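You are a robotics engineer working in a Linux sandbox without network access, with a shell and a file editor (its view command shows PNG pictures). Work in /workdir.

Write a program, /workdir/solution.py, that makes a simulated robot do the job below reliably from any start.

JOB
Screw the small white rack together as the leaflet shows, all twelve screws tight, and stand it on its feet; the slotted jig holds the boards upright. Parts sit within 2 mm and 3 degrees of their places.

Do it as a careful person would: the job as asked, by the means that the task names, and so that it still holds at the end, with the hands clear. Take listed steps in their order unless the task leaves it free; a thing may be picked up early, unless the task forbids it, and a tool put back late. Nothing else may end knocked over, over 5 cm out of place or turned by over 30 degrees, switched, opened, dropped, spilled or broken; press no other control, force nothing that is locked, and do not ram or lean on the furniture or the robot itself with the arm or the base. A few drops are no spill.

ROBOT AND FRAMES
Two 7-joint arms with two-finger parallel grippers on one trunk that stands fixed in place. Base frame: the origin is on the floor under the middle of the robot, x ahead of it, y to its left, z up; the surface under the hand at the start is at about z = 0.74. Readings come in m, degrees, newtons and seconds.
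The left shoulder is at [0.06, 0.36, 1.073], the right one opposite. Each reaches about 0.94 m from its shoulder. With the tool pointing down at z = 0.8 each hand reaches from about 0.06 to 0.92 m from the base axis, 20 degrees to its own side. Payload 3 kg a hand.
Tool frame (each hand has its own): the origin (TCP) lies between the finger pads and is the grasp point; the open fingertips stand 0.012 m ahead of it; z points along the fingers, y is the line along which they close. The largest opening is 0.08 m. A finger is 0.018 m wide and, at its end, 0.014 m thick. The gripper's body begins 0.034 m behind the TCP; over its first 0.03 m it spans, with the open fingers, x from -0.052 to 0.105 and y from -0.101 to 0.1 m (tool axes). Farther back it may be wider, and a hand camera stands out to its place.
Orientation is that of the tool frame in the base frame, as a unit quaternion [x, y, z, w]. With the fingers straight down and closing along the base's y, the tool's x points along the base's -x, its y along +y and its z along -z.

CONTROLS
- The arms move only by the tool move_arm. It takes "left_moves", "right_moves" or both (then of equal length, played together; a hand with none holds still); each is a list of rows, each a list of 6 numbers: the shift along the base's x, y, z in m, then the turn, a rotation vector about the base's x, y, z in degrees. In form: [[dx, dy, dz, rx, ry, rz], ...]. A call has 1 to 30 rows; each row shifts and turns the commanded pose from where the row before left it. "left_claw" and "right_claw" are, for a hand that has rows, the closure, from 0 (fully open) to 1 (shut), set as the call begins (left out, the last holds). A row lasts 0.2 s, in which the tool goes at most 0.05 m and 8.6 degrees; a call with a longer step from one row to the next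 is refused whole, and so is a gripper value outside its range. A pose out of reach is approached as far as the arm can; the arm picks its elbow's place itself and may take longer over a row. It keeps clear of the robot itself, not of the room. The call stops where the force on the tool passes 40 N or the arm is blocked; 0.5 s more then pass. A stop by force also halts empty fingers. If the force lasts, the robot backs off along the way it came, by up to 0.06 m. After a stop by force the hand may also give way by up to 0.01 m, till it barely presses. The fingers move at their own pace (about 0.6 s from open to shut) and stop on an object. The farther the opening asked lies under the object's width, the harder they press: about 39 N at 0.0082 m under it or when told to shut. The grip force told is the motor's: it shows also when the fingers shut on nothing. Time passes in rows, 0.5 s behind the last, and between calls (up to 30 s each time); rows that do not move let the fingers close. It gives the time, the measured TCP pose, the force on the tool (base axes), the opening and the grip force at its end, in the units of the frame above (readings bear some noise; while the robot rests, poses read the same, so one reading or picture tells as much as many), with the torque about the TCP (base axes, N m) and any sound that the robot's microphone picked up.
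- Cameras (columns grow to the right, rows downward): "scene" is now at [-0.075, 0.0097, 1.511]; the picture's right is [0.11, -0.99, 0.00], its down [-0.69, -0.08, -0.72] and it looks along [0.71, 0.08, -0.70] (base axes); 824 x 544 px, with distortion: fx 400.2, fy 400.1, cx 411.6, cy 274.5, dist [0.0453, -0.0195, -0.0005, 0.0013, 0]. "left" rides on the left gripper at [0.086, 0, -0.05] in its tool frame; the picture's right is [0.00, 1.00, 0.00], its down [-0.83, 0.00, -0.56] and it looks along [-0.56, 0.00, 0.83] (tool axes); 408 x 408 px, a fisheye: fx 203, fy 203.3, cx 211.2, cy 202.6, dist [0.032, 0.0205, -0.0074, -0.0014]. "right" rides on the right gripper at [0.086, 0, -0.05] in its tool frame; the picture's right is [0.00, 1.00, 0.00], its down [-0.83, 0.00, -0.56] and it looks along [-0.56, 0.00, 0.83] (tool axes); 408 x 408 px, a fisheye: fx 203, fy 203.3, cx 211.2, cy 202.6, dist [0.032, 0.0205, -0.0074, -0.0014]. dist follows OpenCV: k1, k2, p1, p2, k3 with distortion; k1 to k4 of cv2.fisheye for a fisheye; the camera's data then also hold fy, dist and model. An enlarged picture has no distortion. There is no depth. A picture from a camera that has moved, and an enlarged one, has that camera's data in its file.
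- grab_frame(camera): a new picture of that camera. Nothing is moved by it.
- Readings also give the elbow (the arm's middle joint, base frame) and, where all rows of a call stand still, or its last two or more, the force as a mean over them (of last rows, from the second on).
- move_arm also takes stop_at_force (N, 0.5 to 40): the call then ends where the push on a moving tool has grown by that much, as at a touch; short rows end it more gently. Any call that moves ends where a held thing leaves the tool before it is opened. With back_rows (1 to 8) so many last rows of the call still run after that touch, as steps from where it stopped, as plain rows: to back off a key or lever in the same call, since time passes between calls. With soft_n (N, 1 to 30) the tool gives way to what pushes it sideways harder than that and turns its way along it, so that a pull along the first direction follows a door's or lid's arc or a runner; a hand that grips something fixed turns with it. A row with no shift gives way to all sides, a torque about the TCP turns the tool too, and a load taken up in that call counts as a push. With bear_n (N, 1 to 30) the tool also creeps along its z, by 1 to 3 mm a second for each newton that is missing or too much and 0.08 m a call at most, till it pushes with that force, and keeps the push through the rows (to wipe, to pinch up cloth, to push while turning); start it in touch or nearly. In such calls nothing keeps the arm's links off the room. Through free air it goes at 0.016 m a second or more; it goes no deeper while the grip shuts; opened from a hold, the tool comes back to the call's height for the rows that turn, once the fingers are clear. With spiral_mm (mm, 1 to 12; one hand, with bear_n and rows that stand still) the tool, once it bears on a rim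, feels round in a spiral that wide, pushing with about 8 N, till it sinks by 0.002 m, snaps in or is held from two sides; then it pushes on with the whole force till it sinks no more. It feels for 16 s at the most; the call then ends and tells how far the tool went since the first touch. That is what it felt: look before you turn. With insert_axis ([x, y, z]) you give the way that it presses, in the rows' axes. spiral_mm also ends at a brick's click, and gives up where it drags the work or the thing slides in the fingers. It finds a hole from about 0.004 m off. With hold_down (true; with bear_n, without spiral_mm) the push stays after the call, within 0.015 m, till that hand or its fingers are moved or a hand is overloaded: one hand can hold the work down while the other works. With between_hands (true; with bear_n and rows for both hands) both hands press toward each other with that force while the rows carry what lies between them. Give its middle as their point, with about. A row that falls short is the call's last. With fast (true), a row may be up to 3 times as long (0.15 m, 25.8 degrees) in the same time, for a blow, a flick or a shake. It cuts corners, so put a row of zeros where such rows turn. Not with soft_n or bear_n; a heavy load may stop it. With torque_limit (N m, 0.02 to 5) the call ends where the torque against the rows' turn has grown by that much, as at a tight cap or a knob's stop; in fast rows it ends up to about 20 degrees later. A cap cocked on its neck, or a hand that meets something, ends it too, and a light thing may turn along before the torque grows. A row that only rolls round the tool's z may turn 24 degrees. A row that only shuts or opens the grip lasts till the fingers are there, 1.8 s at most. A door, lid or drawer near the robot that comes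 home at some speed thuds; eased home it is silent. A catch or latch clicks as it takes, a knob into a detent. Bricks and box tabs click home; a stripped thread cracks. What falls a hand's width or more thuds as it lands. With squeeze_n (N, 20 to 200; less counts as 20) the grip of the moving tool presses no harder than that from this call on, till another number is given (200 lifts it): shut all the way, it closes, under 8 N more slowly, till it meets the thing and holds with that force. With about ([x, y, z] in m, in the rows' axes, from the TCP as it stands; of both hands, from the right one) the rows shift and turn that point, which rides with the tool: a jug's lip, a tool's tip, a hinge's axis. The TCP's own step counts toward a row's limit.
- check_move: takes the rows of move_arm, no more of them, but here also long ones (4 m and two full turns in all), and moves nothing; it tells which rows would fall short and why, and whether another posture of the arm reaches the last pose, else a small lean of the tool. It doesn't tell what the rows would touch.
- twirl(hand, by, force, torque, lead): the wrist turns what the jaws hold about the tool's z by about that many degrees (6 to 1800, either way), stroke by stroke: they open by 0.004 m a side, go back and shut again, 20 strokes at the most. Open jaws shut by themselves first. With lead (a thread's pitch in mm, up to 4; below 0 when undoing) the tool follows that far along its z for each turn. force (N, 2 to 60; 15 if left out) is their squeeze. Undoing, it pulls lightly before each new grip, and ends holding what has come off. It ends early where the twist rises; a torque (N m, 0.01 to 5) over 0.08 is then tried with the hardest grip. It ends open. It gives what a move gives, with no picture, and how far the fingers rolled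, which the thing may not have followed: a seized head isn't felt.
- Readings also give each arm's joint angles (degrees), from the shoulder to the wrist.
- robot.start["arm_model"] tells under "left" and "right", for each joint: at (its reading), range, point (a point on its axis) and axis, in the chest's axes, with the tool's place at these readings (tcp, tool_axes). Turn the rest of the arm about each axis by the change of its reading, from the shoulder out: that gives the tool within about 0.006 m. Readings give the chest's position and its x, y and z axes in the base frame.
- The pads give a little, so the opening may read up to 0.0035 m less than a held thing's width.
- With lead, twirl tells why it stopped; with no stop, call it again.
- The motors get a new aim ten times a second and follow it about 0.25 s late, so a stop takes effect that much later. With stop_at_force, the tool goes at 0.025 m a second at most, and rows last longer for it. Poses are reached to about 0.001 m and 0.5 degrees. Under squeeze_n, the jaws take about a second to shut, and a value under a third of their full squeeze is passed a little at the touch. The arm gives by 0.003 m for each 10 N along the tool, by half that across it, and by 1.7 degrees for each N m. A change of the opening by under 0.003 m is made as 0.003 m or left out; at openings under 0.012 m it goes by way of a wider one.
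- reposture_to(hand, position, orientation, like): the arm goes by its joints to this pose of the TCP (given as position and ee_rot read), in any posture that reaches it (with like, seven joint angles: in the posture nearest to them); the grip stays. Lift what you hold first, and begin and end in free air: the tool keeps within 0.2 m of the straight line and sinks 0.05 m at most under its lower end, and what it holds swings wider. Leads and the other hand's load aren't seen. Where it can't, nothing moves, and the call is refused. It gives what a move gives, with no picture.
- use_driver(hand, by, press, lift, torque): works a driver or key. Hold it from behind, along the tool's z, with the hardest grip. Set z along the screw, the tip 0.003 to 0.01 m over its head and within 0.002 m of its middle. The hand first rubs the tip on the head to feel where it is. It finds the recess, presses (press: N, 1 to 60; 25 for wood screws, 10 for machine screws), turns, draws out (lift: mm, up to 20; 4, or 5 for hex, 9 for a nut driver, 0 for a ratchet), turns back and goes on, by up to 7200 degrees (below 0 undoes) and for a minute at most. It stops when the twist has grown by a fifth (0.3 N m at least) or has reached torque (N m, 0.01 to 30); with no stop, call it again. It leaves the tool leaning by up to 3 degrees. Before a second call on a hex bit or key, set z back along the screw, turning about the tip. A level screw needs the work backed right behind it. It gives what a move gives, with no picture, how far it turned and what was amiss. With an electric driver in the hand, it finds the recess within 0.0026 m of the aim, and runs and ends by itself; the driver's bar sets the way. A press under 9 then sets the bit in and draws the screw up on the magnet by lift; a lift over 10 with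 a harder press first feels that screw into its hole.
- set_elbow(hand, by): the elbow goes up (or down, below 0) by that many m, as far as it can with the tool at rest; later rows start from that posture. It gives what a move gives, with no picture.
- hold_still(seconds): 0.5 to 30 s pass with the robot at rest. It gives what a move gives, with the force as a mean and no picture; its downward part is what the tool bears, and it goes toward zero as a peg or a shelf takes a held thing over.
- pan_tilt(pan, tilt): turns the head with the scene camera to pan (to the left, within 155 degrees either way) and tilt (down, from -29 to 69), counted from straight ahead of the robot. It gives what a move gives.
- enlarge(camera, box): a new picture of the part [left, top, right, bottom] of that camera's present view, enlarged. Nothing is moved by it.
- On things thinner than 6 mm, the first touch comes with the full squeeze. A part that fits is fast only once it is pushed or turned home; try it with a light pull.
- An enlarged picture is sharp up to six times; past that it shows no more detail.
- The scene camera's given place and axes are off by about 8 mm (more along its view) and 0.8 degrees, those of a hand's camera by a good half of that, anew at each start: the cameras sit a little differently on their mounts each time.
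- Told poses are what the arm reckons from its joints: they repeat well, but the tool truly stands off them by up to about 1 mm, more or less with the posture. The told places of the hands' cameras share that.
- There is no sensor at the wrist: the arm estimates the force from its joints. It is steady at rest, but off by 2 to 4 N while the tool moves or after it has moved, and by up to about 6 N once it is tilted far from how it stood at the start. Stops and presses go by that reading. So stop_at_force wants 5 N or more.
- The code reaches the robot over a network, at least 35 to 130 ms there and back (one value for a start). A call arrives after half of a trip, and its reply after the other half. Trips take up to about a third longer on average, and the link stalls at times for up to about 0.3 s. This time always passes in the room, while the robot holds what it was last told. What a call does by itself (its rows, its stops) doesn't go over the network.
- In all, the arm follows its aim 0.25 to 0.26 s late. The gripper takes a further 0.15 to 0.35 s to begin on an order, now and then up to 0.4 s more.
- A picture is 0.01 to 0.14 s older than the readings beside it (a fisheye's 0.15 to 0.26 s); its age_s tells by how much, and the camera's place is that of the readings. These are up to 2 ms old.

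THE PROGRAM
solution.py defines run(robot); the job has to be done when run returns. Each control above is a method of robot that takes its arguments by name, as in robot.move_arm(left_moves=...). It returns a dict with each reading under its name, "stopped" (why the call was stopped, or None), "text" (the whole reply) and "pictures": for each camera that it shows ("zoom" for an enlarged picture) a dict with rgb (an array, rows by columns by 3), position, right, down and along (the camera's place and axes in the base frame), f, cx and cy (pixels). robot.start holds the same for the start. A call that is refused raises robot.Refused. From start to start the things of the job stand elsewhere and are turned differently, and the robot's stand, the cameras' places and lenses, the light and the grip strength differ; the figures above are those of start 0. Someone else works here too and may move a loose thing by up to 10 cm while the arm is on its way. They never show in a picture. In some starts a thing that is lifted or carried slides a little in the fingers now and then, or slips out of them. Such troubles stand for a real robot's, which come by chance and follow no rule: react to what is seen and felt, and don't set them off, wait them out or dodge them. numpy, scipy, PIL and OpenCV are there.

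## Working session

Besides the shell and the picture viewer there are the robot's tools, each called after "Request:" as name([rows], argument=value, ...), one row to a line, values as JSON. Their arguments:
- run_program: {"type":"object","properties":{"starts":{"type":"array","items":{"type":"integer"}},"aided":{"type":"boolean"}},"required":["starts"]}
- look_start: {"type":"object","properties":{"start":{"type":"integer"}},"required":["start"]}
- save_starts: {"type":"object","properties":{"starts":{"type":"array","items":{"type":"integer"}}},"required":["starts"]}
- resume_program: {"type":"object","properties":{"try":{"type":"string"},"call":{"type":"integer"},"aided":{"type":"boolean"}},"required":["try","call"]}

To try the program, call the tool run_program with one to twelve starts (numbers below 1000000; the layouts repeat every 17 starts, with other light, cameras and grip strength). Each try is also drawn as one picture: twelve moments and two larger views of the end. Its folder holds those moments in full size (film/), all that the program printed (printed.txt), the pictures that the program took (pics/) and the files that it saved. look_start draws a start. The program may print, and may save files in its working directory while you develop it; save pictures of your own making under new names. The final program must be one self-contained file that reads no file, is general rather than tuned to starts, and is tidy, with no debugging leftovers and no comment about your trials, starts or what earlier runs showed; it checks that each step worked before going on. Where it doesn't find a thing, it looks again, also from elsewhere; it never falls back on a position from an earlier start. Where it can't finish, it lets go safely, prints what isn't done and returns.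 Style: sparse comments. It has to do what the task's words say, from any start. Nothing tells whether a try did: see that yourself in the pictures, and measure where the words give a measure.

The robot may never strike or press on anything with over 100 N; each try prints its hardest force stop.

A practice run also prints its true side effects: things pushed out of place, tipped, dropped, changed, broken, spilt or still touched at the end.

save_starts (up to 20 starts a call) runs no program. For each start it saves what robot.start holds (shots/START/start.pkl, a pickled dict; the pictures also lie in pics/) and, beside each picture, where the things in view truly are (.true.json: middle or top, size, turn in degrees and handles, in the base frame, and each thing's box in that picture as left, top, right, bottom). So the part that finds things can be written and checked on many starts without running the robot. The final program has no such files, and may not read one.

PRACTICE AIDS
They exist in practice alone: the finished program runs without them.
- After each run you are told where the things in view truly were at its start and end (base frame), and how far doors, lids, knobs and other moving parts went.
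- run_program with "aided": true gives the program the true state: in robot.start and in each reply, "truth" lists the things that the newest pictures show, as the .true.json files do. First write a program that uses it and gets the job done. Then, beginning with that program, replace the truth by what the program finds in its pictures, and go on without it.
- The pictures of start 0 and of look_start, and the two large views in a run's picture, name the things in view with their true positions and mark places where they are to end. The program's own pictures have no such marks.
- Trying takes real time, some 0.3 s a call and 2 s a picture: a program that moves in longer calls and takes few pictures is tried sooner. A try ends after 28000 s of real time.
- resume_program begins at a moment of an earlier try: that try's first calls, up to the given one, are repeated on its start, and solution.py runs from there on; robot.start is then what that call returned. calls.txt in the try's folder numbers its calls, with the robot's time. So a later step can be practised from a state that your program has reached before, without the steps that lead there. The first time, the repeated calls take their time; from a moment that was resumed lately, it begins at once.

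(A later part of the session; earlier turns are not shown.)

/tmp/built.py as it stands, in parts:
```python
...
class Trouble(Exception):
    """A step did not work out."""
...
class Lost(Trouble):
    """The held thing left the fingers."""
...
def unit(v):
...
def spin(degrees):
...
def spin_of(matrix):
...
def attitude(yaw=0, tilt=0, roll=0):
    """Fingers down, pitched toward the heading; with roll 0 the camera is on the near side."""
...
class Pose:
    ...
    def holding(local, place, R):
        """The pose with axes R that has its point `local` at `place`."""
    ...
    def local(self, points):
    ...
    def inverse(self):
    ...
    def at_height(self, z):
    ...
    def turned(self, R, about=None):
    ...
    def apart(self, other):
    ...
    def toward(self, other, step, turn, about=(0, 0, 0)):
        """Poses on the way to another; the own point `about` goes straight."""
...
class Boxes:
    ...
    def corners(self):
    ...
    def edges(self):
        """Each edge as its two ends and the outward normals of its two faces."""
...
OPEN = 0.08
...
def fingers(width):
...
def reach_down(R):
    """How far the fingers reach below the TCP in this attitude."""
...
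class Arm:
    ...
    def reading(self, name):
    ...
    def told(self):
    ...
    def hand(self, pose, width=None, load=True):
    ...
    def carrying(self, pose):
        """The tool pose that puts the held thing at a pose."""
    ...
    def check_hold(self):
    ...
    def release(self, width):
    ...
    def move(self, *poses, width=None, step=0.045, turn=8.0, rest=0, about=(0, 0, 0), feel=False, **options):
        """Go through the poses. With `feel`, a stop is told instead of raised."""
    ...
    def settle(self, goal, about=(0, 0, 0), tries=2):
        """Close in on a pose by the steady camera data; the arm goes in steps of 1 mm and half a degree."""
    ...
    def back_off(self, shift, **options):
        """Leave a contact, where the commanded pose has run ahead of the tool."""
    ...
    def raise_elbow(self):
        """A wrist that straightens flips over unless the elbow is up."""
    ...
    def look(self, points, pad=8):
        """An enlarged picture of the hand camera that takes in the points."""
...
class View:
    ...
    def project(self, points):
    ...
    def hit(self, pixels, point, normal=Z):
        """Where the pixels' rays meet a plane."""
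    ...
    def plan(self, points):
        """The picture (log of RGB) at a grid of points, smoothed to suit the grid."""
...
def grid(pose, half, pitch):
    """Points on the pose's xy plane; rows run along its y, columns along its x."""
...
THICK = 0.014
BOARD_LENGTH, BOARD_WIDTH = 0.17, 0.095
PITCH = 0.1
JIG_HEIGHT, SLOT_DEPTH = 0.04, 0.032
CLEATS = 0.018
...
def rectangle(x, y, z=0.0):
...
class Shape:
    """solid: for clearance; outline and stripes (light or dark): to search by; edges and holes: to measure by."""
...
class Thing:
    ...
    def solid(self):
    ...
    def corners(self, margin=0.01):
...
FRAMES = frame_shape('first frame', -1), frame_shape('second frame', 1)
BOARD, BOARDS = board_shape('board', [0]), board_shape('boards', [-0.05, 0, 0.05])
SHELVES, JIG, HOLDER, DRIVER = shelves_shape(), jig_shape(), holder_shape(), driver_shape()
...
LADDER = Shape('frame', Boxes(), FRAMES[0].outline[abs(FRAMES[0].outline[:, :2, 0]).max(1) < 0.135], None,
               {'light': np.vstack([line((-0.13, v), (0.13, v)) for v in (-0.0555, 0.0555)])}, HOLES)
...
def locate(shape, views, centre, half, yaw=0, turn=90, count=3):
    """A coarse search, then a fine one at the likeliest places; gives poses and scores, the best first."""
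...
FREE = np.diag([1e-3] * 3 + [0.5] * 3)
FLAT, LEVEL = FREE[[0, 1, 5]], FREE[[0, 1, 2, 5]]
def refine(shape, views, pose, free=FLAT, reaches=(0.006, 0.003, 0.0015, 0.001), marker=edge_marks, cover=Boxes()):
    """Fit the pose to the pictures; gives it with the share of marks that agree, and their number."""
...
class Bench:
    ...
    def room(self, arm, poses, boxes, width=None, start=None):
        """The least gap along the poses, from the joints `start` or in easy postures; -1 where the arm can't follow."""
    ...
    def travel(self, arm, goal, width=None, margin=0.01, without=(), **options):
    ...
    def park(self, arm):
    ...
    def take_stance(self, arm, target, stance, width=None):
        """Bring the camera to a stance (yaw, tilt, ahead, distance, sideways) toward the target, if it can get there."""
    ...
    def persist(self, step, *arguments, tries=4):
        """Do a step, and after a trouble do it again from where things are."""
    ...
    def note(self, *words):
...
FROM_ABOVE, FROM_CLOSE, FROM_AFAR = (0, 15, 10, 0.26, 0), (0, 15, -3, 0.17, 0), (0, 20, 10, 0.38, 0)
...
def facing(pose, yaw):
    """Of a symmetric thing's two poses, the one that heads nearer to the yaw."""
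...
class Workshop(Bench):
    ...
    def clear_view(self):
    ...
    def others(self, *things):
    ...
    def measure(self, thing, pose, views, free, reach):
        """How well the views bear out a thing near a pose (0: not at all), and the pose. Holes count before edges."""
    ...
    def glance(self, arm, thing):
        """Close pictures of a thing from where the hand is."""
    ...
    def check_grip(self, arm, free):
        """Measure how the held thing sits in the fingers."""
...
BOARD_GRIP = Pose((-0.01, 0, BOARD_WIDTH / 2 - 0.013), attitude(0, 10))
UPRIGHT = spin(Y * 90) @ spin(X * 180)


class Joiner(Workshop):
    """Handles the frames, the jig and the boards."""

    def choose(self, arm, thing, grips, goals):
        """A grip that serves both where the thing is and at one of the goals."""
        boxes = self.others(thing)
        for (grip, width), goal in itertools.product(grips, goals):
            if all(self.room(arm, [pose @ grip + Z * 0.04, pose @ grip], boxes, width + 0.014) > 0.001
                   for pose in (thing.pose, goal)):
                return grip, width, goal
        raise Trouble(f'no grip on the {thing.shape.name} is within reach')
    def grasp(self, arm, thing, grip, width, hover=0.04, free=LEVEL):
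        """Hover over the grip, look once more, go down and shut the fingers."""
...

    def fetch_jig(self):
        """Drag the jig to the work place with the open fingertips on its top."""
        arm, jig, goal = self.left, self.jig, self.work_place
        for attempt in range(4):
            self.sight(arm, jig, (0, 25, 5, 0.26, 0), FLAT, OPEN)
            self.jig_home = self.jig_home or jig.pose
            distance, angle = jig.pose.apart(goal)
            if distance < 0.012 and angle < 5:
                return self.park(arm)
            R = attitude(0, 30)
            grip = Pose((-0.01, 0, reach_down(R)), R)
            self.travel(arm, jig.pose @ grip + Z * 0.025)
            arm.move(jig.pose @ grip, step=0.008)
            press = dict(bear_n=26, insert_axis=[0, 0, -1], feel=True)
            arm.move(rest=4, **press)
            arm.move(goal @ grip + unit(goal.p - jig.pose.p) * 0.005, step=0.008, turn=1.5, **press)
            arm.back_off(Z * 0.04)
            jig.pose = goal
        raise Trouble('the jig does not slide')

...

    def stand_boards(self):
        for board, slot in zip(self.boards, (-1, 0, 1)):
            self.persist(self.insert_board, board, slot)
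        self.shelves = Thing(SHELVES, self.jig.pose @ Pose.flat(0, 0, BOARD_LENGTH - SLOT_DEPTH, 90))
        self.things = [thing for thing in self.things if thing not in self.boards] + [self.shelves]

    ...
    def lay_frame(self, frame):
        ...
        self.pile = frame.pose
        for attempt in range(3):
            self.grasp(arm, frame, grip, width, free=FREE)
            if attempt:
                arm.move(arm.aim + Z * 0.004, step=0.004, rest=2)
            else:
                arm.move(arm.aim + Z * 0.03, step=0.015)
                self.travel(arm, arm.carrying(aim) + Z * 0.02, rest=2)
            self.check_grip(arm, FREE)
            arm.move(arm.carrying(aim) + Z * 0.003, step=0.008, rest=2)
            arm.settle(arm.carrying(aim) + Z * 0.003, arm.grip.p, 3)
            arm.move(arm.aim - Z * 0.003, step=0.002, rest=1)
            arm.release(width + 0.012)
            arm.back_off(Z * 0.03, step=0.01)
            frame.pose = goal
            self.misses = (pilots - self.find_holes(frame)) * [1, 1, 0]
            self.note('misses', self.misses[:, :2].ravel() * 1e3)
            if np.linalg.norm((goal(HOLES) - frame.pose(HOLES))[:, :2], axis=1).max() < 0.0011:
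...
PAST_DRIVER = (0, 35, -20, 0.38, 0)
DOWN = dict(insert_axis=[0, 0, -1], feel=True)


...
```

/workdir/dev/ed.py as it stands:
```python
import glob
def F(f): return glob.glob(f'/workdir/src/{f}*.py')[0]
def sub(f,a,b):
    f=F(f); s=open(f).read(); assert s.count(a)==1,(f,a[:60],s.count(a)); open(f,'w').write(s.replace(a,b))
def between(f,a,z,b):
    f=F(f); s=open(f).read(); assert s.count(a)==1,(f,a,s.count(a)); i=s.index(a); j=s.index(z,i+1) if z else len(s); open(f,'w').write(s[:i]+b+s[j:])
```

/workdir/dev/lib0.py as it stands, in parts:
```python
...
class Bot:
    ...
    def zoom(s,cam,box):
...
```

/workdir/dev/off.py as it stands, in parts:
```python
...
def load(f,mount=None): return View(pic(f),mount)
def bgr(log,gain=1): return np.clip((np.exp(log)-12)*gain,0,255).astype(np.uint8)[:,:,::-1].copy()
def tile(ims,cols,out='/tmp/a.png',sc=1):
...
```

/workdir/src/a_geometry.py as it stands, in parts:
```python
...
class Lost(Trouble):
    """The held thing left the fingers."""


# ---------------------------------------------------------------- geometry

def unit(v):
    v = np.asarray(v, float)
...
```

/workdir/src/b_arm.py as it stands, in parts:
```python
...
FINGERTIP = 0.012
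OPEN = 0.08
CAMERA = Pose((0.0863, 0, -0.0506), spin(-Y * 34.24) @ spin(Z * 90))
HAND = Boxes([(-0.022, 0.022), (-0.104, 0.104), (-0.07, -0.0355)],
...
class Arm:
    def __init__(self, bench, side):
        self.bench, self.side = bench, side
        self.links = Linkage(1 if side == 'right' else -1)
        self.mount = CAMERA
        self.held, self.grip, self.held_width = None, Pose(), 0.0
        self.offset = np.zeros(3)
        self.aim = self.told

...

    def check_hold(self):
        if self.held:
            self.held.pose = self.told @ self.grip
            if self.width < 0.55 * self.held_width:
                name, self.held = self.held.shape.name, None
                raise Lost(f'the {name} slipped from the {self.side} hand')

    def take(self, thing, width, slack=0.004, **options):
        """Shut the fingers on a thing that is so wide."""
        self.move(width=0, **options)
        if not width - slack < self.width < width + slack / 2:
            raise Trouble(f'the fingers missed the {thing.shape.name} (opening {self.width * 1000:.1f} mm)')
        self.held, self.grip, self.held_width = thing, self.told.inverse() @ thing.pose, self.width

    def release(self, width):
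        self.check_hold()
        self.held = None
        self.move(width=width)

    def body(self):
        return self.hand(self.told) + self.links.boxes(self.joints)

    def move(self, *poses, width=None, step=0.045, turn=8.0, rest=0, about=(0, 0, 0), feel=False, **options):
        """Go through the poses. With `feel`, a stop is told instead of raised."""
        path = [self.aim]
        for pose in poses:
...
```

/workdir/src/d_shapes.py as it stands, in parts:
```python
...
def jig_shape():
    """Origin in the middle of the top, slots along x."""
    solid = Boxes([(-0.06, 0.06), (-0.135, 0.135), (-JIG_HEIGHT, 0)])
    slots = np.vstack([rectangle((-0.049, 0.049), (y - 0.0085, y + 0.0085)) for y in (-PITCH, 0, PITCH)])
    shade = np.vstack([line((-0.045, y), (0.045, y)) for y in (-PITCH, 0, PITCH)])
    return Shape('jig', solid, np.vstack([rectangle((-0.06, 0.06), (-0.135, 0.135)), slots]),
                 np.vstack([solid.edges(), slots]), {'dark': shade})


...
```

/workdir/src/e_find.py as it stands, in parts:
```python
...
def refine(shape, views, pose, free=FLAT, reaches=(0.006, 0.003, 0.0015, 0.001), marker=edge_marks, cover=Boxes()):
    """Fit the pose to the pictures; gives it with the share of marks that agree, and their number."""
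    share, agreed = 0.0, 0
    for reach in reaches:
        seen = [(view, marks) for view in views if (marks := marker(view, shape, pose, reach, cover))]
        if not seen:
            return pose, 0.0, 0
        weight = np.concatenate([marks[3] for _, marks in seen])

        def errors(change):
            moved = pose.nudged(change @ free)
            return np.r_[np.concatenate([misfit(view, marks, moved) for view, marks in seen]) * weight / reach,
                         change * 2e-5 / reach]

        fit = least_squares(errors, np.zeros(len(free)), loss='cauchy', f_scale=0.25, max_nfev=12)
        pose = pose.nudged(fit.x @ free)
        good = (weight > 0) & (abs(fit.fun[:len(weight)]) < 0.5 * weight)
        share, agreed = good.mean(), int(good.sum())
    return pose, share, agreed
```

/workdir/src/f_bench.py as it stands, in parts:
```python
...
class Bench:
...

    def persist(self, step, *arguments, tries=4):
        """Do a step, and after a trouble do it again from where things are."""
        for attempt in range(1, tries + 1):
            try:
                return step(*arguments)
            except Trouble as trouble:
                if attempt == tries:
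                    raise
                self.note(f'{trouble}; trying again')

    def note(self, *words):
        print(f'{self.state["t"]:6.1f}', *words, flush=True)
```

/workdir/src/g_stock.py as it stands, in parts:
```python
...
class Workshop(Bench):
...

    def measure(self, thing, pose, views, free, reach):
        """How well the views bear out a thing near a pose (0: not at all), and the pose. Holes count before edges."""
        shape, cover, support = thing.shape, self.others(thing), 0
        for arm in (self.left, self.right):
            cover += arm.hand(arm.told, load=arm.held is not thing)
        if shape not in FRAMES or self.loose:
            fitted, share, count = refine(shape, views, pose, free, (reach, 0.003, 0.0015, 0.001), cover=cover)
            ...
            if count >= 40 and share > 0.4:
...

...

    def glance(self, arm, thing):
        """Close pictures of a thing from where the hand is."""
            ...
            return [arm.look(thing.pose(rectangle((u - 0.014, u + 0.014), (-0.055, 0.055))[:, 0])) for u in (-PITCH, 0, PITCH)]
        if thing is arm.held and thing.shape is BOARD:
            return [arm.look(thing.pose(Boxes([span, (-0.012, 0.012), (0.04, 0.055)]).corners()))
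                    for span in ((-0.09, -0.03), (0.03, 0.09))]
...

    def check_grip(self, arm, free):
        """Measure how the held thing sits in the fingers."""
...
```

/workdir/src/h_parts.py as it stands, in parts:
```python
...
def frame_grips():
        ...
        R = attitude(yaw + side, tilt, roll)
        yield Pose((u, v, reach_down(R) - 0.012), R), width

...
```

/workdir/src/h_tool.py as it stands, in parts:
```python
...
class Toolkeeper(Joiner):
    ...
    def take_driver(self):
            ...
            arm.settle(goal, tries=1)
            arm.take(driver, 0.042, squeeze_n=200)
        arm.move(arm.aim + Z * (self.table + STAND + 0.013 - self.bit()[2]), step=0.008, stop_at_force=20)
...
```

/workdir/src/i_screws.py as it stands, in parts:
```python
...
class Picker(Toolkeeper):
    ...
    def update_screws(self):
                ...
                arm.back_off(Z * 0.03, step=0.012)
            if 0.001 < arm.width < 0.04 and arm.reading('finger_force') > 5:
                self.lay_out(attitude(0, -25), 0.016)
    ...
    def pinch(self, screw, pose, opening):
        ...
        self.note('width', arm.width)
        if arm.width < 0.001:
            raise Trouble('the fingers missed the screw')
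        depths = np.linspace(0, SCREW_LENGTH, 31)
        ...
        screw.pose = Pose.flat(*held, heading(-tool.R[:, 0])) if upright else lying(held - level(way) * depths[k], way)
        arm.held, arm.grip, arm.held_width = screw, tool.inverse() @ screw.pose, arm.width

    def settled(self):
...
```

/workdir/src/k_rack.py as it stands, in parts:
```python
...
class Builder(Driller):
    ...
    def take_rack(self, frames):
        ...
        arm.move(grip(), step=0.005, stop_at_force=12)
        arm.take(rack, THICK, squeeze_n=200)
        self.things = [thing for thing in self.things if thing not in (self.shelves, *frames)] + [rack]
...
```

View /tmp/a.png

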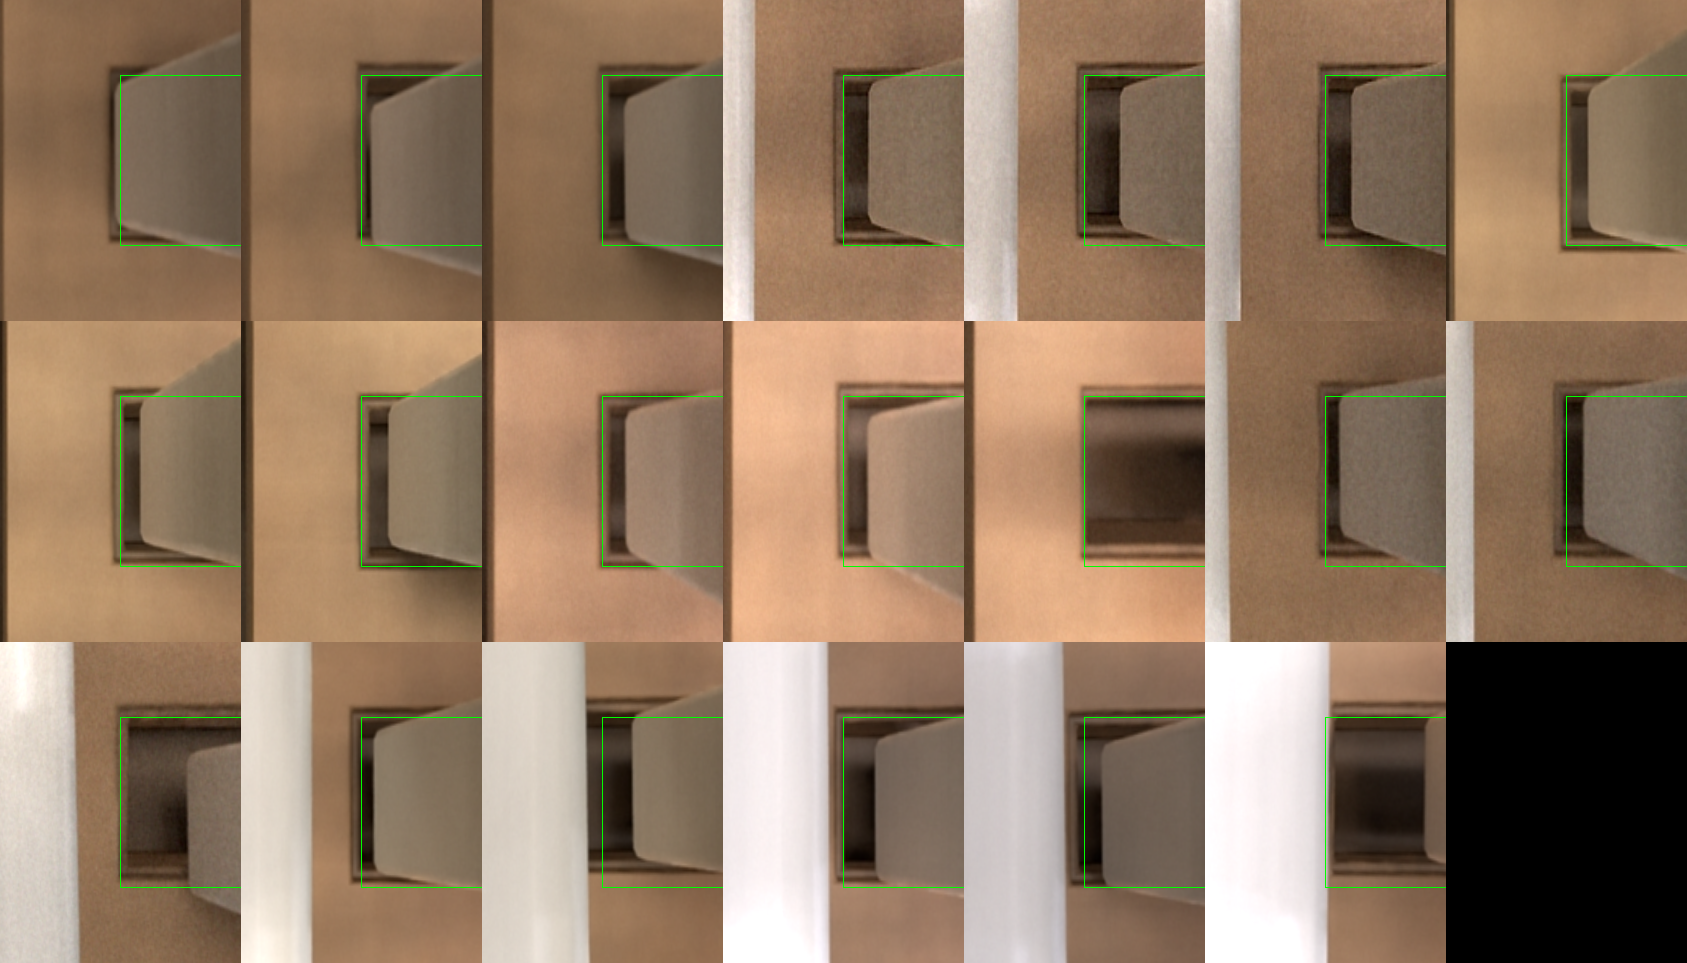

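```bash
cd /workdir; cat > /tmp/ed1.py <<'EOF'
exec(open('/workdir/dev/ed.py').read())
sub('a_','''    """The held thing left the fingers."""
''','''    """The held thing left the fingers."""


class Failure(Exception):
    """A step that the job needs has failed for good."""
''')
# arm
sub('b_','''        self.held, self.grip, self.held_width = None, Pose(), 0.0
''','''        self.held, self.grip, self.held_width, self.taken = None, Pose(), 0.0, Pose()
''')
between('b_','    def check_hold(self):','    def release(self','''    def check_hold(self):
        """Keep the held thing's pose up to date; one that has slipped out is taken to have dropped straight down."""
        thing = self.held
        if thing:
            thing.pose = self.told @ self.grip
            if self.width < 0.55 * self.held_width:
                self.held, thing.pose = None, Pose(thing.pose.p, self.taken.R).at_height(self.taken.p[2])
                raise Lost(f'the {thing.shape.name} slipped from the {self.side} hand')

    def hold(self, thing, tool):
        self.held, self.grip, self.held_width, self.taken = thing, tool.inverse() @ thing.pose, self.width, thing.pose

    def take(self, thing, width):
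        """Shut the fingers on a thing that is so wide."""
        opening = self.width
        for rest in (1, 5):
            self.move(width=0, rest=rest, squeeze_n=200)
            if -0.004 < self.width - width < 0.002:
                return self.hold(thing, self.told)
        missed = Trouble(f'the fingers missed the {thing.shape.name} (opening {self.width * 1000:.1f} mm)')
        self.move(width=opening, rest=5)
        self.back_off(-self.aim.R[:, 2] * 0.05, step=0.012)
        raise missed

''')
sub('i_s','''        arm.held, arm.grip, arm.held_width = screw, tool.inverse() @ screw.pose, arm.width
''','''        arm.hold(screw, tool)
''')
sub('i_s',"        if arm.width < 0.001:\n","        if arm.width < SHUT:\n")
sub('i_s',"            if 0.001 < arm.width < 0.04 and","            if SHUT < arm.width < 0.04 and")
sub('b_',"OPEN = 0.08\n","SHUT, OPEN = 0.0003, 0.08\n")
sub('h_t',"arm.take(driver, 0.042, squeeze_n=200)","arm.take(driver, 0.042)")
sub('k_',"arm.take(rack, THICK, squeeze_n=200)","arm.take(rack, THICK)")
between('f_','    def persist(self','    def note(','''    def persist(self, step, *arguments, tries=4):
        """Do a step, and after a trouble do it again from where things are."""
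        for attempt in range(1, tries + 1):
            try:
                return step(*arguments)
            except Trouble as trouble:
                if attempt == tries:
                    raise Failure(trouble) from None
                self.note(f'{trouble}; trying again')

''')
# distinct marks
sub('e_f','''        share, agreed = good.mean(), int(good.sum())
''','''        share, agreed = good.mean(), len(np.unique(np.vstack([marks[0] for _, marks in seen])[good], axis=0))
''')
sub('e_f','gives it with the share of marks that agree, and their number."""','gives it with the share of marks that agree, and the number of their points."""')
sub('d_',"np.vstack([solid.edges(), slots]), {'dark': shade})","outline, {'dark': shade})")
sub('d_','''    return Shape('jig', solid, np.vstack([rectangle((-0.06, 0.06), (-0.135, 0.135)), slots]),
                 outline,''','''    outline = np.vstack([rectangle((-0.06, 0.06), (-0.135, 0.135)), slots])
    return Shape('jig', solid, outline, outline,''')
between('g_','    def measure(self','    def glance(','''    def measure(self, thing, pose, views, free, reach, holes=3):
        """How well the views bear out a thing near a pose (0: not at all), and the pose. Holes count before edges."""
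        shape, cover, support = thing.shape, self.others(thing), 0
        for arm in (self.left, self.right):
            cover += arm.hand(arm.told, load=arm.held is not thing)
        if shape not in FRAMES or self.loose:
            fitted, share, count = refine(shape, views, pose, free, (reach, 0.003, 0.0015, 0.001), cover=cover)
            self.note('edges', shape.name, count, round(share, 2), fitted.p.round(4), spin_of(fitted.R).round(2))
            if count >= 30 and share > 0.4:
                support, pose = count, fitted
        if len(shape.holes) and not (shape in FRAMES and self.loose):
            rough = pose if support else refine(shape, views, pose, FLAT, (reach,), hole_marks)[0]
            fitted, share, count = refine(shape, views, rough, free, (0.003, 0.002), hole_marks)
            self.note('holes', shape.name, count, round(share, 2), fitted.p.round(4), spin_of(fitted.R).round(2))
            if count >= holes and share > 0.7:
                support, pose = support + 20 * count, fitted
        return support, pose

    def fit(self, thing, views, free=LEVEL, reach=0.006, holes=4):
        """Update a thing's pose from the views, if they bear it out."""
        support, thing.pose = self.measure(thing, thing.pose, views, free, reach, holes)
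        return support > 0

''')
sub('g_','''        if thing is arm.held and thing.shape is BOARD:
''','''        if thing.shape is JIG:
            return [arm.look(thing.pose(rectangle((-0.065, 0.065), (y - 0.04, y + 0.04))[:, 0])) for y in (-PITCH, 0, PITCH)]
        if thing is arm.held and thing.shape is BOARD:
''')
between('g_','    def check_grip(self',None,'''    def check_grip(self, arm, free, turns=(0,)):
        """Measure how the held thing sits in the fingers, in which it may have turned; gives the views."""
        thing = arm.held
        views = self.glance(arm, thing)
        tool = views[0].tool
        support, pose = max((self.measure(thing, tool @ Pose(R=spin(Y * turn)) @ arm.grip, views, free, 0.006) for turn in turns),
                            key=lambda measured: measured[0])
        if support:
            thing.pose, arm.grip = pose, tool.inverse() @ pose
        return views

    def places(self, arm, thing, width):
        """Where a thing may be: where it was, then what the hand's camera and the head's turn up around there."""
        last = thing.pose
        yield last
        for by_hand in (True, False):
            thing.pose = last
            if by_hand and not self.take_stance(arm, last.p, FROM_AFAR, width):
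                continue
            views = [arm.look(thing.corners(0.08))] if by_hand else self.clear_view()
            found = locate(LADDER if thing.shape in FRAMES else thing.shape, views, last.p, (0.13, 0.13), last.yaw, 40)
            measured = [self.measure(thing, facing(pose, last.yaw), views, FLAT, 0.01) for pose, _ in found]
            yield from (pose for _, pose in sorted(measured, key=lambda pair: -pair[0])[:2 if by_hand else 3])
        thing.pose = last

    def sight(self, arm, thing, stance, free=LEVEL, width=None):
        """Measure a thing with the hand's camera, searching for it if it has moved; gives the views."""
        for thing.pose in self.places(arm, thing, width):
            if self.take_stance(arm, thing.pose.p, stance, width):
                views = self.glance(arm, thing)
                if self.fit(thing, views, free, holes=5):
                    return views
        raise Trouble(f'cannot find the {thing.shape.name} again')
''')
sub('h_p',"reach_down(R) - 0.012), R), width","reach_down(R) - 0.0105), R), width")
EOF
python /tmp/ed1.py; grep -n "relocate\|persist(" src/*.py; cat /tmp/t2.py | head -40; cat dev/layouts.py | head -40
```

```text
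src/f_bench.py:210:    def persist(self, step, *arguments, tries=4):
src/g_stock.py:67:        poses = [self.persist(self.calibrate_arm, arm) for arm in (self.left, self.right)]
src/h_parts.py:126:            self.persist(self.insert_board, board, slot)
src/i_screws.py:310:        self.persist(self.take_driver)
src/i_screws.py:322:            self.persist(self.return_driver)
src/j_driving.py:127:                    self.persist(self.set_screw, index, tries=8)
src/j_driving.py:129:            self.persist(self.take_driver)
src/j_driving.py:131:                self.persist(self.drive, index)
src/j_driving.py:134:            self.persist(self.return_driver)
src/k_rack.py:142:            builder.persist(step, tries=tries)
exec(open('/workdir/dev/layouts.py').read())
Bench.note=lambda *a:None
for l in map(int,sys.argv[1:]):
    j=job(l); j.hand_driver.shape=Shape('hand driver',HAND_DRIVER); j.raked=[]
    j.jig.pose=j.work_place; j.frames[0].pose=j.frames[1].pose+Z*0.014; out=[]; t0=time.time()
    def rearr(s,pose,op):
        out.append(f'{j.plan_pinch(s,False)[0]:.0f}/{abs(wrap(heading(pose.R[:,0])-heading(s.pose.R[:,2]),180)):.0f}'); j.things.remove(s)
    def rake(screws):
        n=0
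        for s in screws:
            if not stands(s.pose) and (st:=j.plan_stroke(s)):
                s.pose=st[2]; j.raked.append(st[1][0]); out.append(f'R{st[0]:.0f}'); n+=1
        out.append('|'); return n>0
    j.pinch,j.rake,j.put_aside=rearr,rake,lambda s:None
    while j.screws:
        if p:=j.cheapest(j.screws,True,3.5): j.things.remove(p[0]); out.append('D')
        elif not j.free_up(j.screws): break
    print(l,round(time.time()-t0),' '.join(out),'LEFT',[(j.holder.pose.local(s.pose([HEAD,TIP]))*1e3).round().tolist() for s in j.screws],j.holder.pose.p[0].round(2),flush=True)
exec(open('/workdir/dev/off.py').read())
RUNS={int(r.split('start')[1])%17:r for r in glob.glob('/workdir/runs/04[34]_start*')}
def job(l): return ck(RUNS[l]+'/ck_scan.pkl')
def sketch(j,label,marks={}):
    S=1100; im=np.full((330,380,3),255,np.uint8); P=lambda p:(int(190-p[1]*S),int(140-p[0]*S))
    for c,h in zip(HOLDER.solid.c,HOLDER.solid.h): cv2.rectangle(im,P(c-h),P(c+h),(160,160,160),1)
    for s in j.screws:
        a,b=j.holder.pose.local(s.pose([HEAD,TIP])); col=marks.get(s,((0,0,0),''))
        cv2.line(im,P(a),P(b),col[0],3); cv2.circle(im,P(a),4,col[0],-1)
        cv2.putText(im,col[1],(P(a)[0]+5,P(a)[1]-4),0,0.38,(255,0,0),1)
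    cv2.putText(im,label,(150,20),0,0.6,(0,0,255),2); return im
```

```bash
cd /workdir; cat > /tmp/ed2.py <<'EOF'
exec(open('/workdir/dev/ed.py').read())
sub('g_',"views, free, reach, holes=3):","views, free, reach, holes=4):")
sub('g_','''        for thing.pose in self.places(arm, thing, width):
            if self.take_stance(arm, thing.pose.p, stance, width):
''','''        for pose in self.places(arm, thing, width):
            thing.pose = pose
            if self.take_stance(arm, pose.p, stance, width):
''')
sub('g_',"self.persist(self.calibrate_arm, arm) for","self.persist(self.calibrate_arm, arm, tries=6) for")
sub('h_p','''UPRIGHT = spin(Y * 90) @ spin(X * 180)
''','''UPRIGHT = spin(Y * 90) @ spin(X * 180)
CORNER = np.array([BOARD_LENGTH / 2, 0, BOARD_WIDTH / 2])
DOWN = dict(insert_axis=[0, 0, -1], feel=True)


def slot_offset(view, rim, pitch=0.0001):
    """How far to the side of its expected place on the rim a slot shows."""
    tones = view.plan(grid(rim, (0.0025, 0.015), pitch)).mean(axis=(1, 2))
    steps = np.gradient(cv2.GaussianBlur(tones[None], (0, 0), 2.5)[0])
    width = round(SLOT_RIM / pitch)
    match = np.sqrt(np.maximum(-steps[:-width], 0) * np.maximum(steps[width:], 0))
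    return (match.argmax() - (len(match) - 1) / 2) * pitch if match.max() > 0.008 else 0.0
''')
sub('h_t',"DOWN = dict(insert_axis=[0, 0, -1], feel=True)\n","")
sub('d_',"JIG_HEIGHT, SLOT_DEPTH = 0.04, 0.032","JIG_HEIGHT, SLOT_DEPTH, SLOT_RIM = 0.04, 0.032, 0.0176")
between('h_p','    def fetch_jig(self):','    def stand_boards(','''    def drag_jig(self, goal):
        """Drag the jig with the open fingertips on its top."""
        arm, jig = self.left, self.jig
        for tilt, back, yaw in ((15, 0.01, 0), (22, 0.01, 0), (30, 0.01, 0), (30, 0.025, -15), (38, 0.035, -20)):
            R = attitude(yaw, tilt)
            grip = Pose((-back, 0, reach_down(R)), R)
            poses = [jig.pose @ grip + Z * 0.025, jig.pose @ grip, *(jig.pose @ grip).toward(goal @ grip, 0.03, 5)]
            if self.room(arm, poses, self.others(jig), OPEN) > 0.002:
                break
        else:
            raise Trouble('the jig is out of reach')
        self.travel(arm, poses[0])
        arm.raise_elbow()
        arm.move(poses[1], step=0.008)
        arm.move(rest=4, bear_n=27, **DOWN)
        arm.move(poses[-1], step=0.008, turn=1.5, bear_n=27, **DOWN)
        arm.back_off(Z * 0.04)

    def fetch_jig(self):
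        jig, goal = self.jig, self.work_place
        for attempt in range(7):
            self.sight(self.left, jig, FROM_ABOVE, FLAT, OPEN)
            self.jig_home = self.jig_home or jig.pose
            distance, angle = jig.pose.apart(goal)
            if distance < 0.01 + 0.002 * attempt and angle < 4 + attempt:
                return self.park(self.left)
            # The arm gives and the fingers slip, so the hand goes a little farther than the jig is to.
            beyond = -np.sign(jig.pose.yaw) * min(abs(jig.pose.yaw), 2 + attempt)
            self.drag_jig(goal.turned(spin(Z * beyond)) + unit(goal.p - jig.pose.p) * 0.006)
            jig.pose = goal
        raise Trouble('the jig does not slide')

    def in_slot(self, slot):
        return self.jig.pose @ Pose((0, slot * PITCH, BOARD_LENGTH / 2 - SLOT_DEPTH), UPRIGHT)

    def entering(self, slot, ahead, depth, lean=0):
        """The tool pose with the held board's near corner so far from its place in the slot's mouth."""
        seat, axes = self.in_slot(slot), self.jig.pose.R
        return self.left.carrying(Pose.holding(CORNER, seat(CORNER) + axes @ [ahead, 0, SLOT_DEPTH - depth],
                                               spin(-axes[:, 1] * lean) @ seat.R))

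    def lead_in(self, slot, aside):
        """Put the board's near corner in, swing the board upright along the slot's end and push; tells whether it is in."""
        arm, jig, free = self.left, self.jig, FREE[[0, 1, 2, 4, 5]]
        view = self.check_grip(arm, free, (0, 7, -7))[-1]
        window = jig.pose.local(view.hit(view.project(arm.held.pose(CORNER)), jig.pose.p))[0] - 0.0035
        offset = slot_offset(view, jig.pose @ Pose((window, slot * PITCH, 0)))
        self.note('slot', offset * 1e3, window)
        jig.pose += jig.pose.R[:, 1] * offset
        corner, before, aside = arm.grip(CORNER), arm.grip, jig.pose.R[:, 1] * aside
        arm.settle(self.entering(slot, 0.006, -0.005, 8) + aside, corner, 3)
        slip = arm.aim(corner) - self.entering(slot, 0.006, -0.005, 8)(corner)
        for path, step, force in (([(0.006, 0.007, 8)], 0.002, 8), ([(-0.001, 0.007, 8), (-0.002, 0.007, 0)], 0.002, 10),
                                  ([(-0.001, 0.015, 0), (0, SLOT_DEPTH + 0.006, 0)], 0.003, 10)):
            if arm.move(*(self.entering(slot, *place) + slip for place in path), step=step, turn=1.2, about=corner,
                        feel=True, stop_at_force=force):
                break
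        short = arm.told.p[2] - self.entering(slot, 0, SLOT_DEPTH).p[2]
        self.note('short', short * 1e3, path, arm.force, arm.reading('wrist_torque'))
        if SLOT_DEPTH / 2 > short > 0.004:
            arm.move(rest=5, bear_n=18, **DOWN)
            short = arm.told.p[2] - self.entering(slot, 0, SLOT_DEPTH).p[2]
        if short < 0.007:
            self.check_grip(arm, free, (0, 7, -7, 15, -15))
            self.note('turned', before.apart(arm.grip))
            if before.apart(arm.grip)[1] < 4:
                return True
        arm.back_off(Z * max(SLOT_DEPTH + 0.01 - short, 0.01), step=0.005)
        return False

    def insert_board(self, board, slot):
        arm = self.left
        if arm.held:
            self.travel(arm, arm.aim + [-0.05, 0.15, 0.15])
            self.sight(self.right, self.jig, FROM_ABOVE, FLAT)
            self.park(self.right)
        else:
            self.sight(arm, self.jig, FROM_ABOVE, FLAT, OPEN)
            self.sight(arm, board, FROM_ABOVE, FLAT)
            self.grasp(arm, board, BOARD_GRIP, THICK, free=FLAT)
            arm.move(arm.aim + Z * 0.045, step=0.015)
        for aside in (0, 0, -0.0012, 0.0012):
            self.travel(arm, self.entering(slot, 0.006, -0.02, 8), margin=0.004)
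            arm.move(self.entering(slot, 0.006, -0.01, 8), step=0.004, rest=2, stop_at_force=10)
            if self.lead_in(slot, aside):
                break
        else:
            raise Trouble('the board does not go into its slot')
        arm.release(0.034)
        arm.back_off(self.jig.pose.R @ [-0.05, 0, 0.01], step=0.02)
        board.pose = self.in_slot(slot)

''')
sub('h_p',"            self.check_grip(arm, FREE)\n","            self.check_grip(arm, FREE)\n")
EOF
python /tmp/ed2.py; cat > /tmp/so.py <<'EOF'
exec(open('/workdir/dev/off.py').read())
ims=[]
for s in (52,54,56,57,61,62,66):
    run=f'/workdir/runs/049_start{s}'
    L=pickle.load(open(f'{run}/log.pkl','rb')); fs=sorted(glob.glob(f'{run}/pics/*zoom.png'),key=lambda f:int(os.path.basename(f).split('_')[0]))[-len(L):]
    ns=[int(l.split()[1][1:]) for l in open(f'{run}/notes.txt') if ' edges board ' in l and float(l.split('[')[1].split(']')[0].split()[2])>0.85]
    D={l['n']:(l,f) for l,f in zip(L,fs)}
    for n in ns[:3]:
        l=D[n][0]; v=load(D[n][1],Pose(**l['mount']))
        J=[Pose(p,R) for name,p,R in l['things'] if name=='jig'][0]
        k=round(J.local(v.tool.p)[1]/0.1)
        G=J@Pose((-0.0475,k*0.1,0)); o=slot_offset(v,G)
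        tones = v.plan(grid(G, (0.0025, 0.015), 1e-4)).mean(axis=(1, 2)); steps = np.gradient(cv2.GaussianBlur(tones[None], (0, 0), 2.5)[0]); m=np.sqrt(np.maximum(-steps[:-176], 0) * np.maximum(steps[176:], 0)).max()
        print(s,round(o*1e3,1),round(m,3),end=' | ')
        im=bgr(v.plan(grid(G+J.R[:,1]*o,(0.008,0.012),0.0001)),1.3); cv2.rectangle(im,(55,32),(105,208),(0,255,0),1); ims.append(im)
tile(ims,11)
EOF
python /tmp/so.py
```

```text
52 -0.7 0.052 | 52 -0.9 0.039 | 52 -0.8 0.035 | 54 -0.4 0.084 | 54 -1.0 0.089 | 54 -0.9 0.084 | 56 0.3 0.069 | 56 -0.6 0.073 | 56 0.0 0.07 | 57 -0.1 0.061 | 57 -1.1 0.053 | 57 -0.9 0.05 | 61 -1.2 0.058 | 61 -1.3 0.056 | 61 -1.0 0.051 | 62 -0.7 0.093 | 62 -1.7 0.082 | 66 -0.8 0.074 | 66 -0.5 0.067 | 66 -1.4 0.045 | 
```

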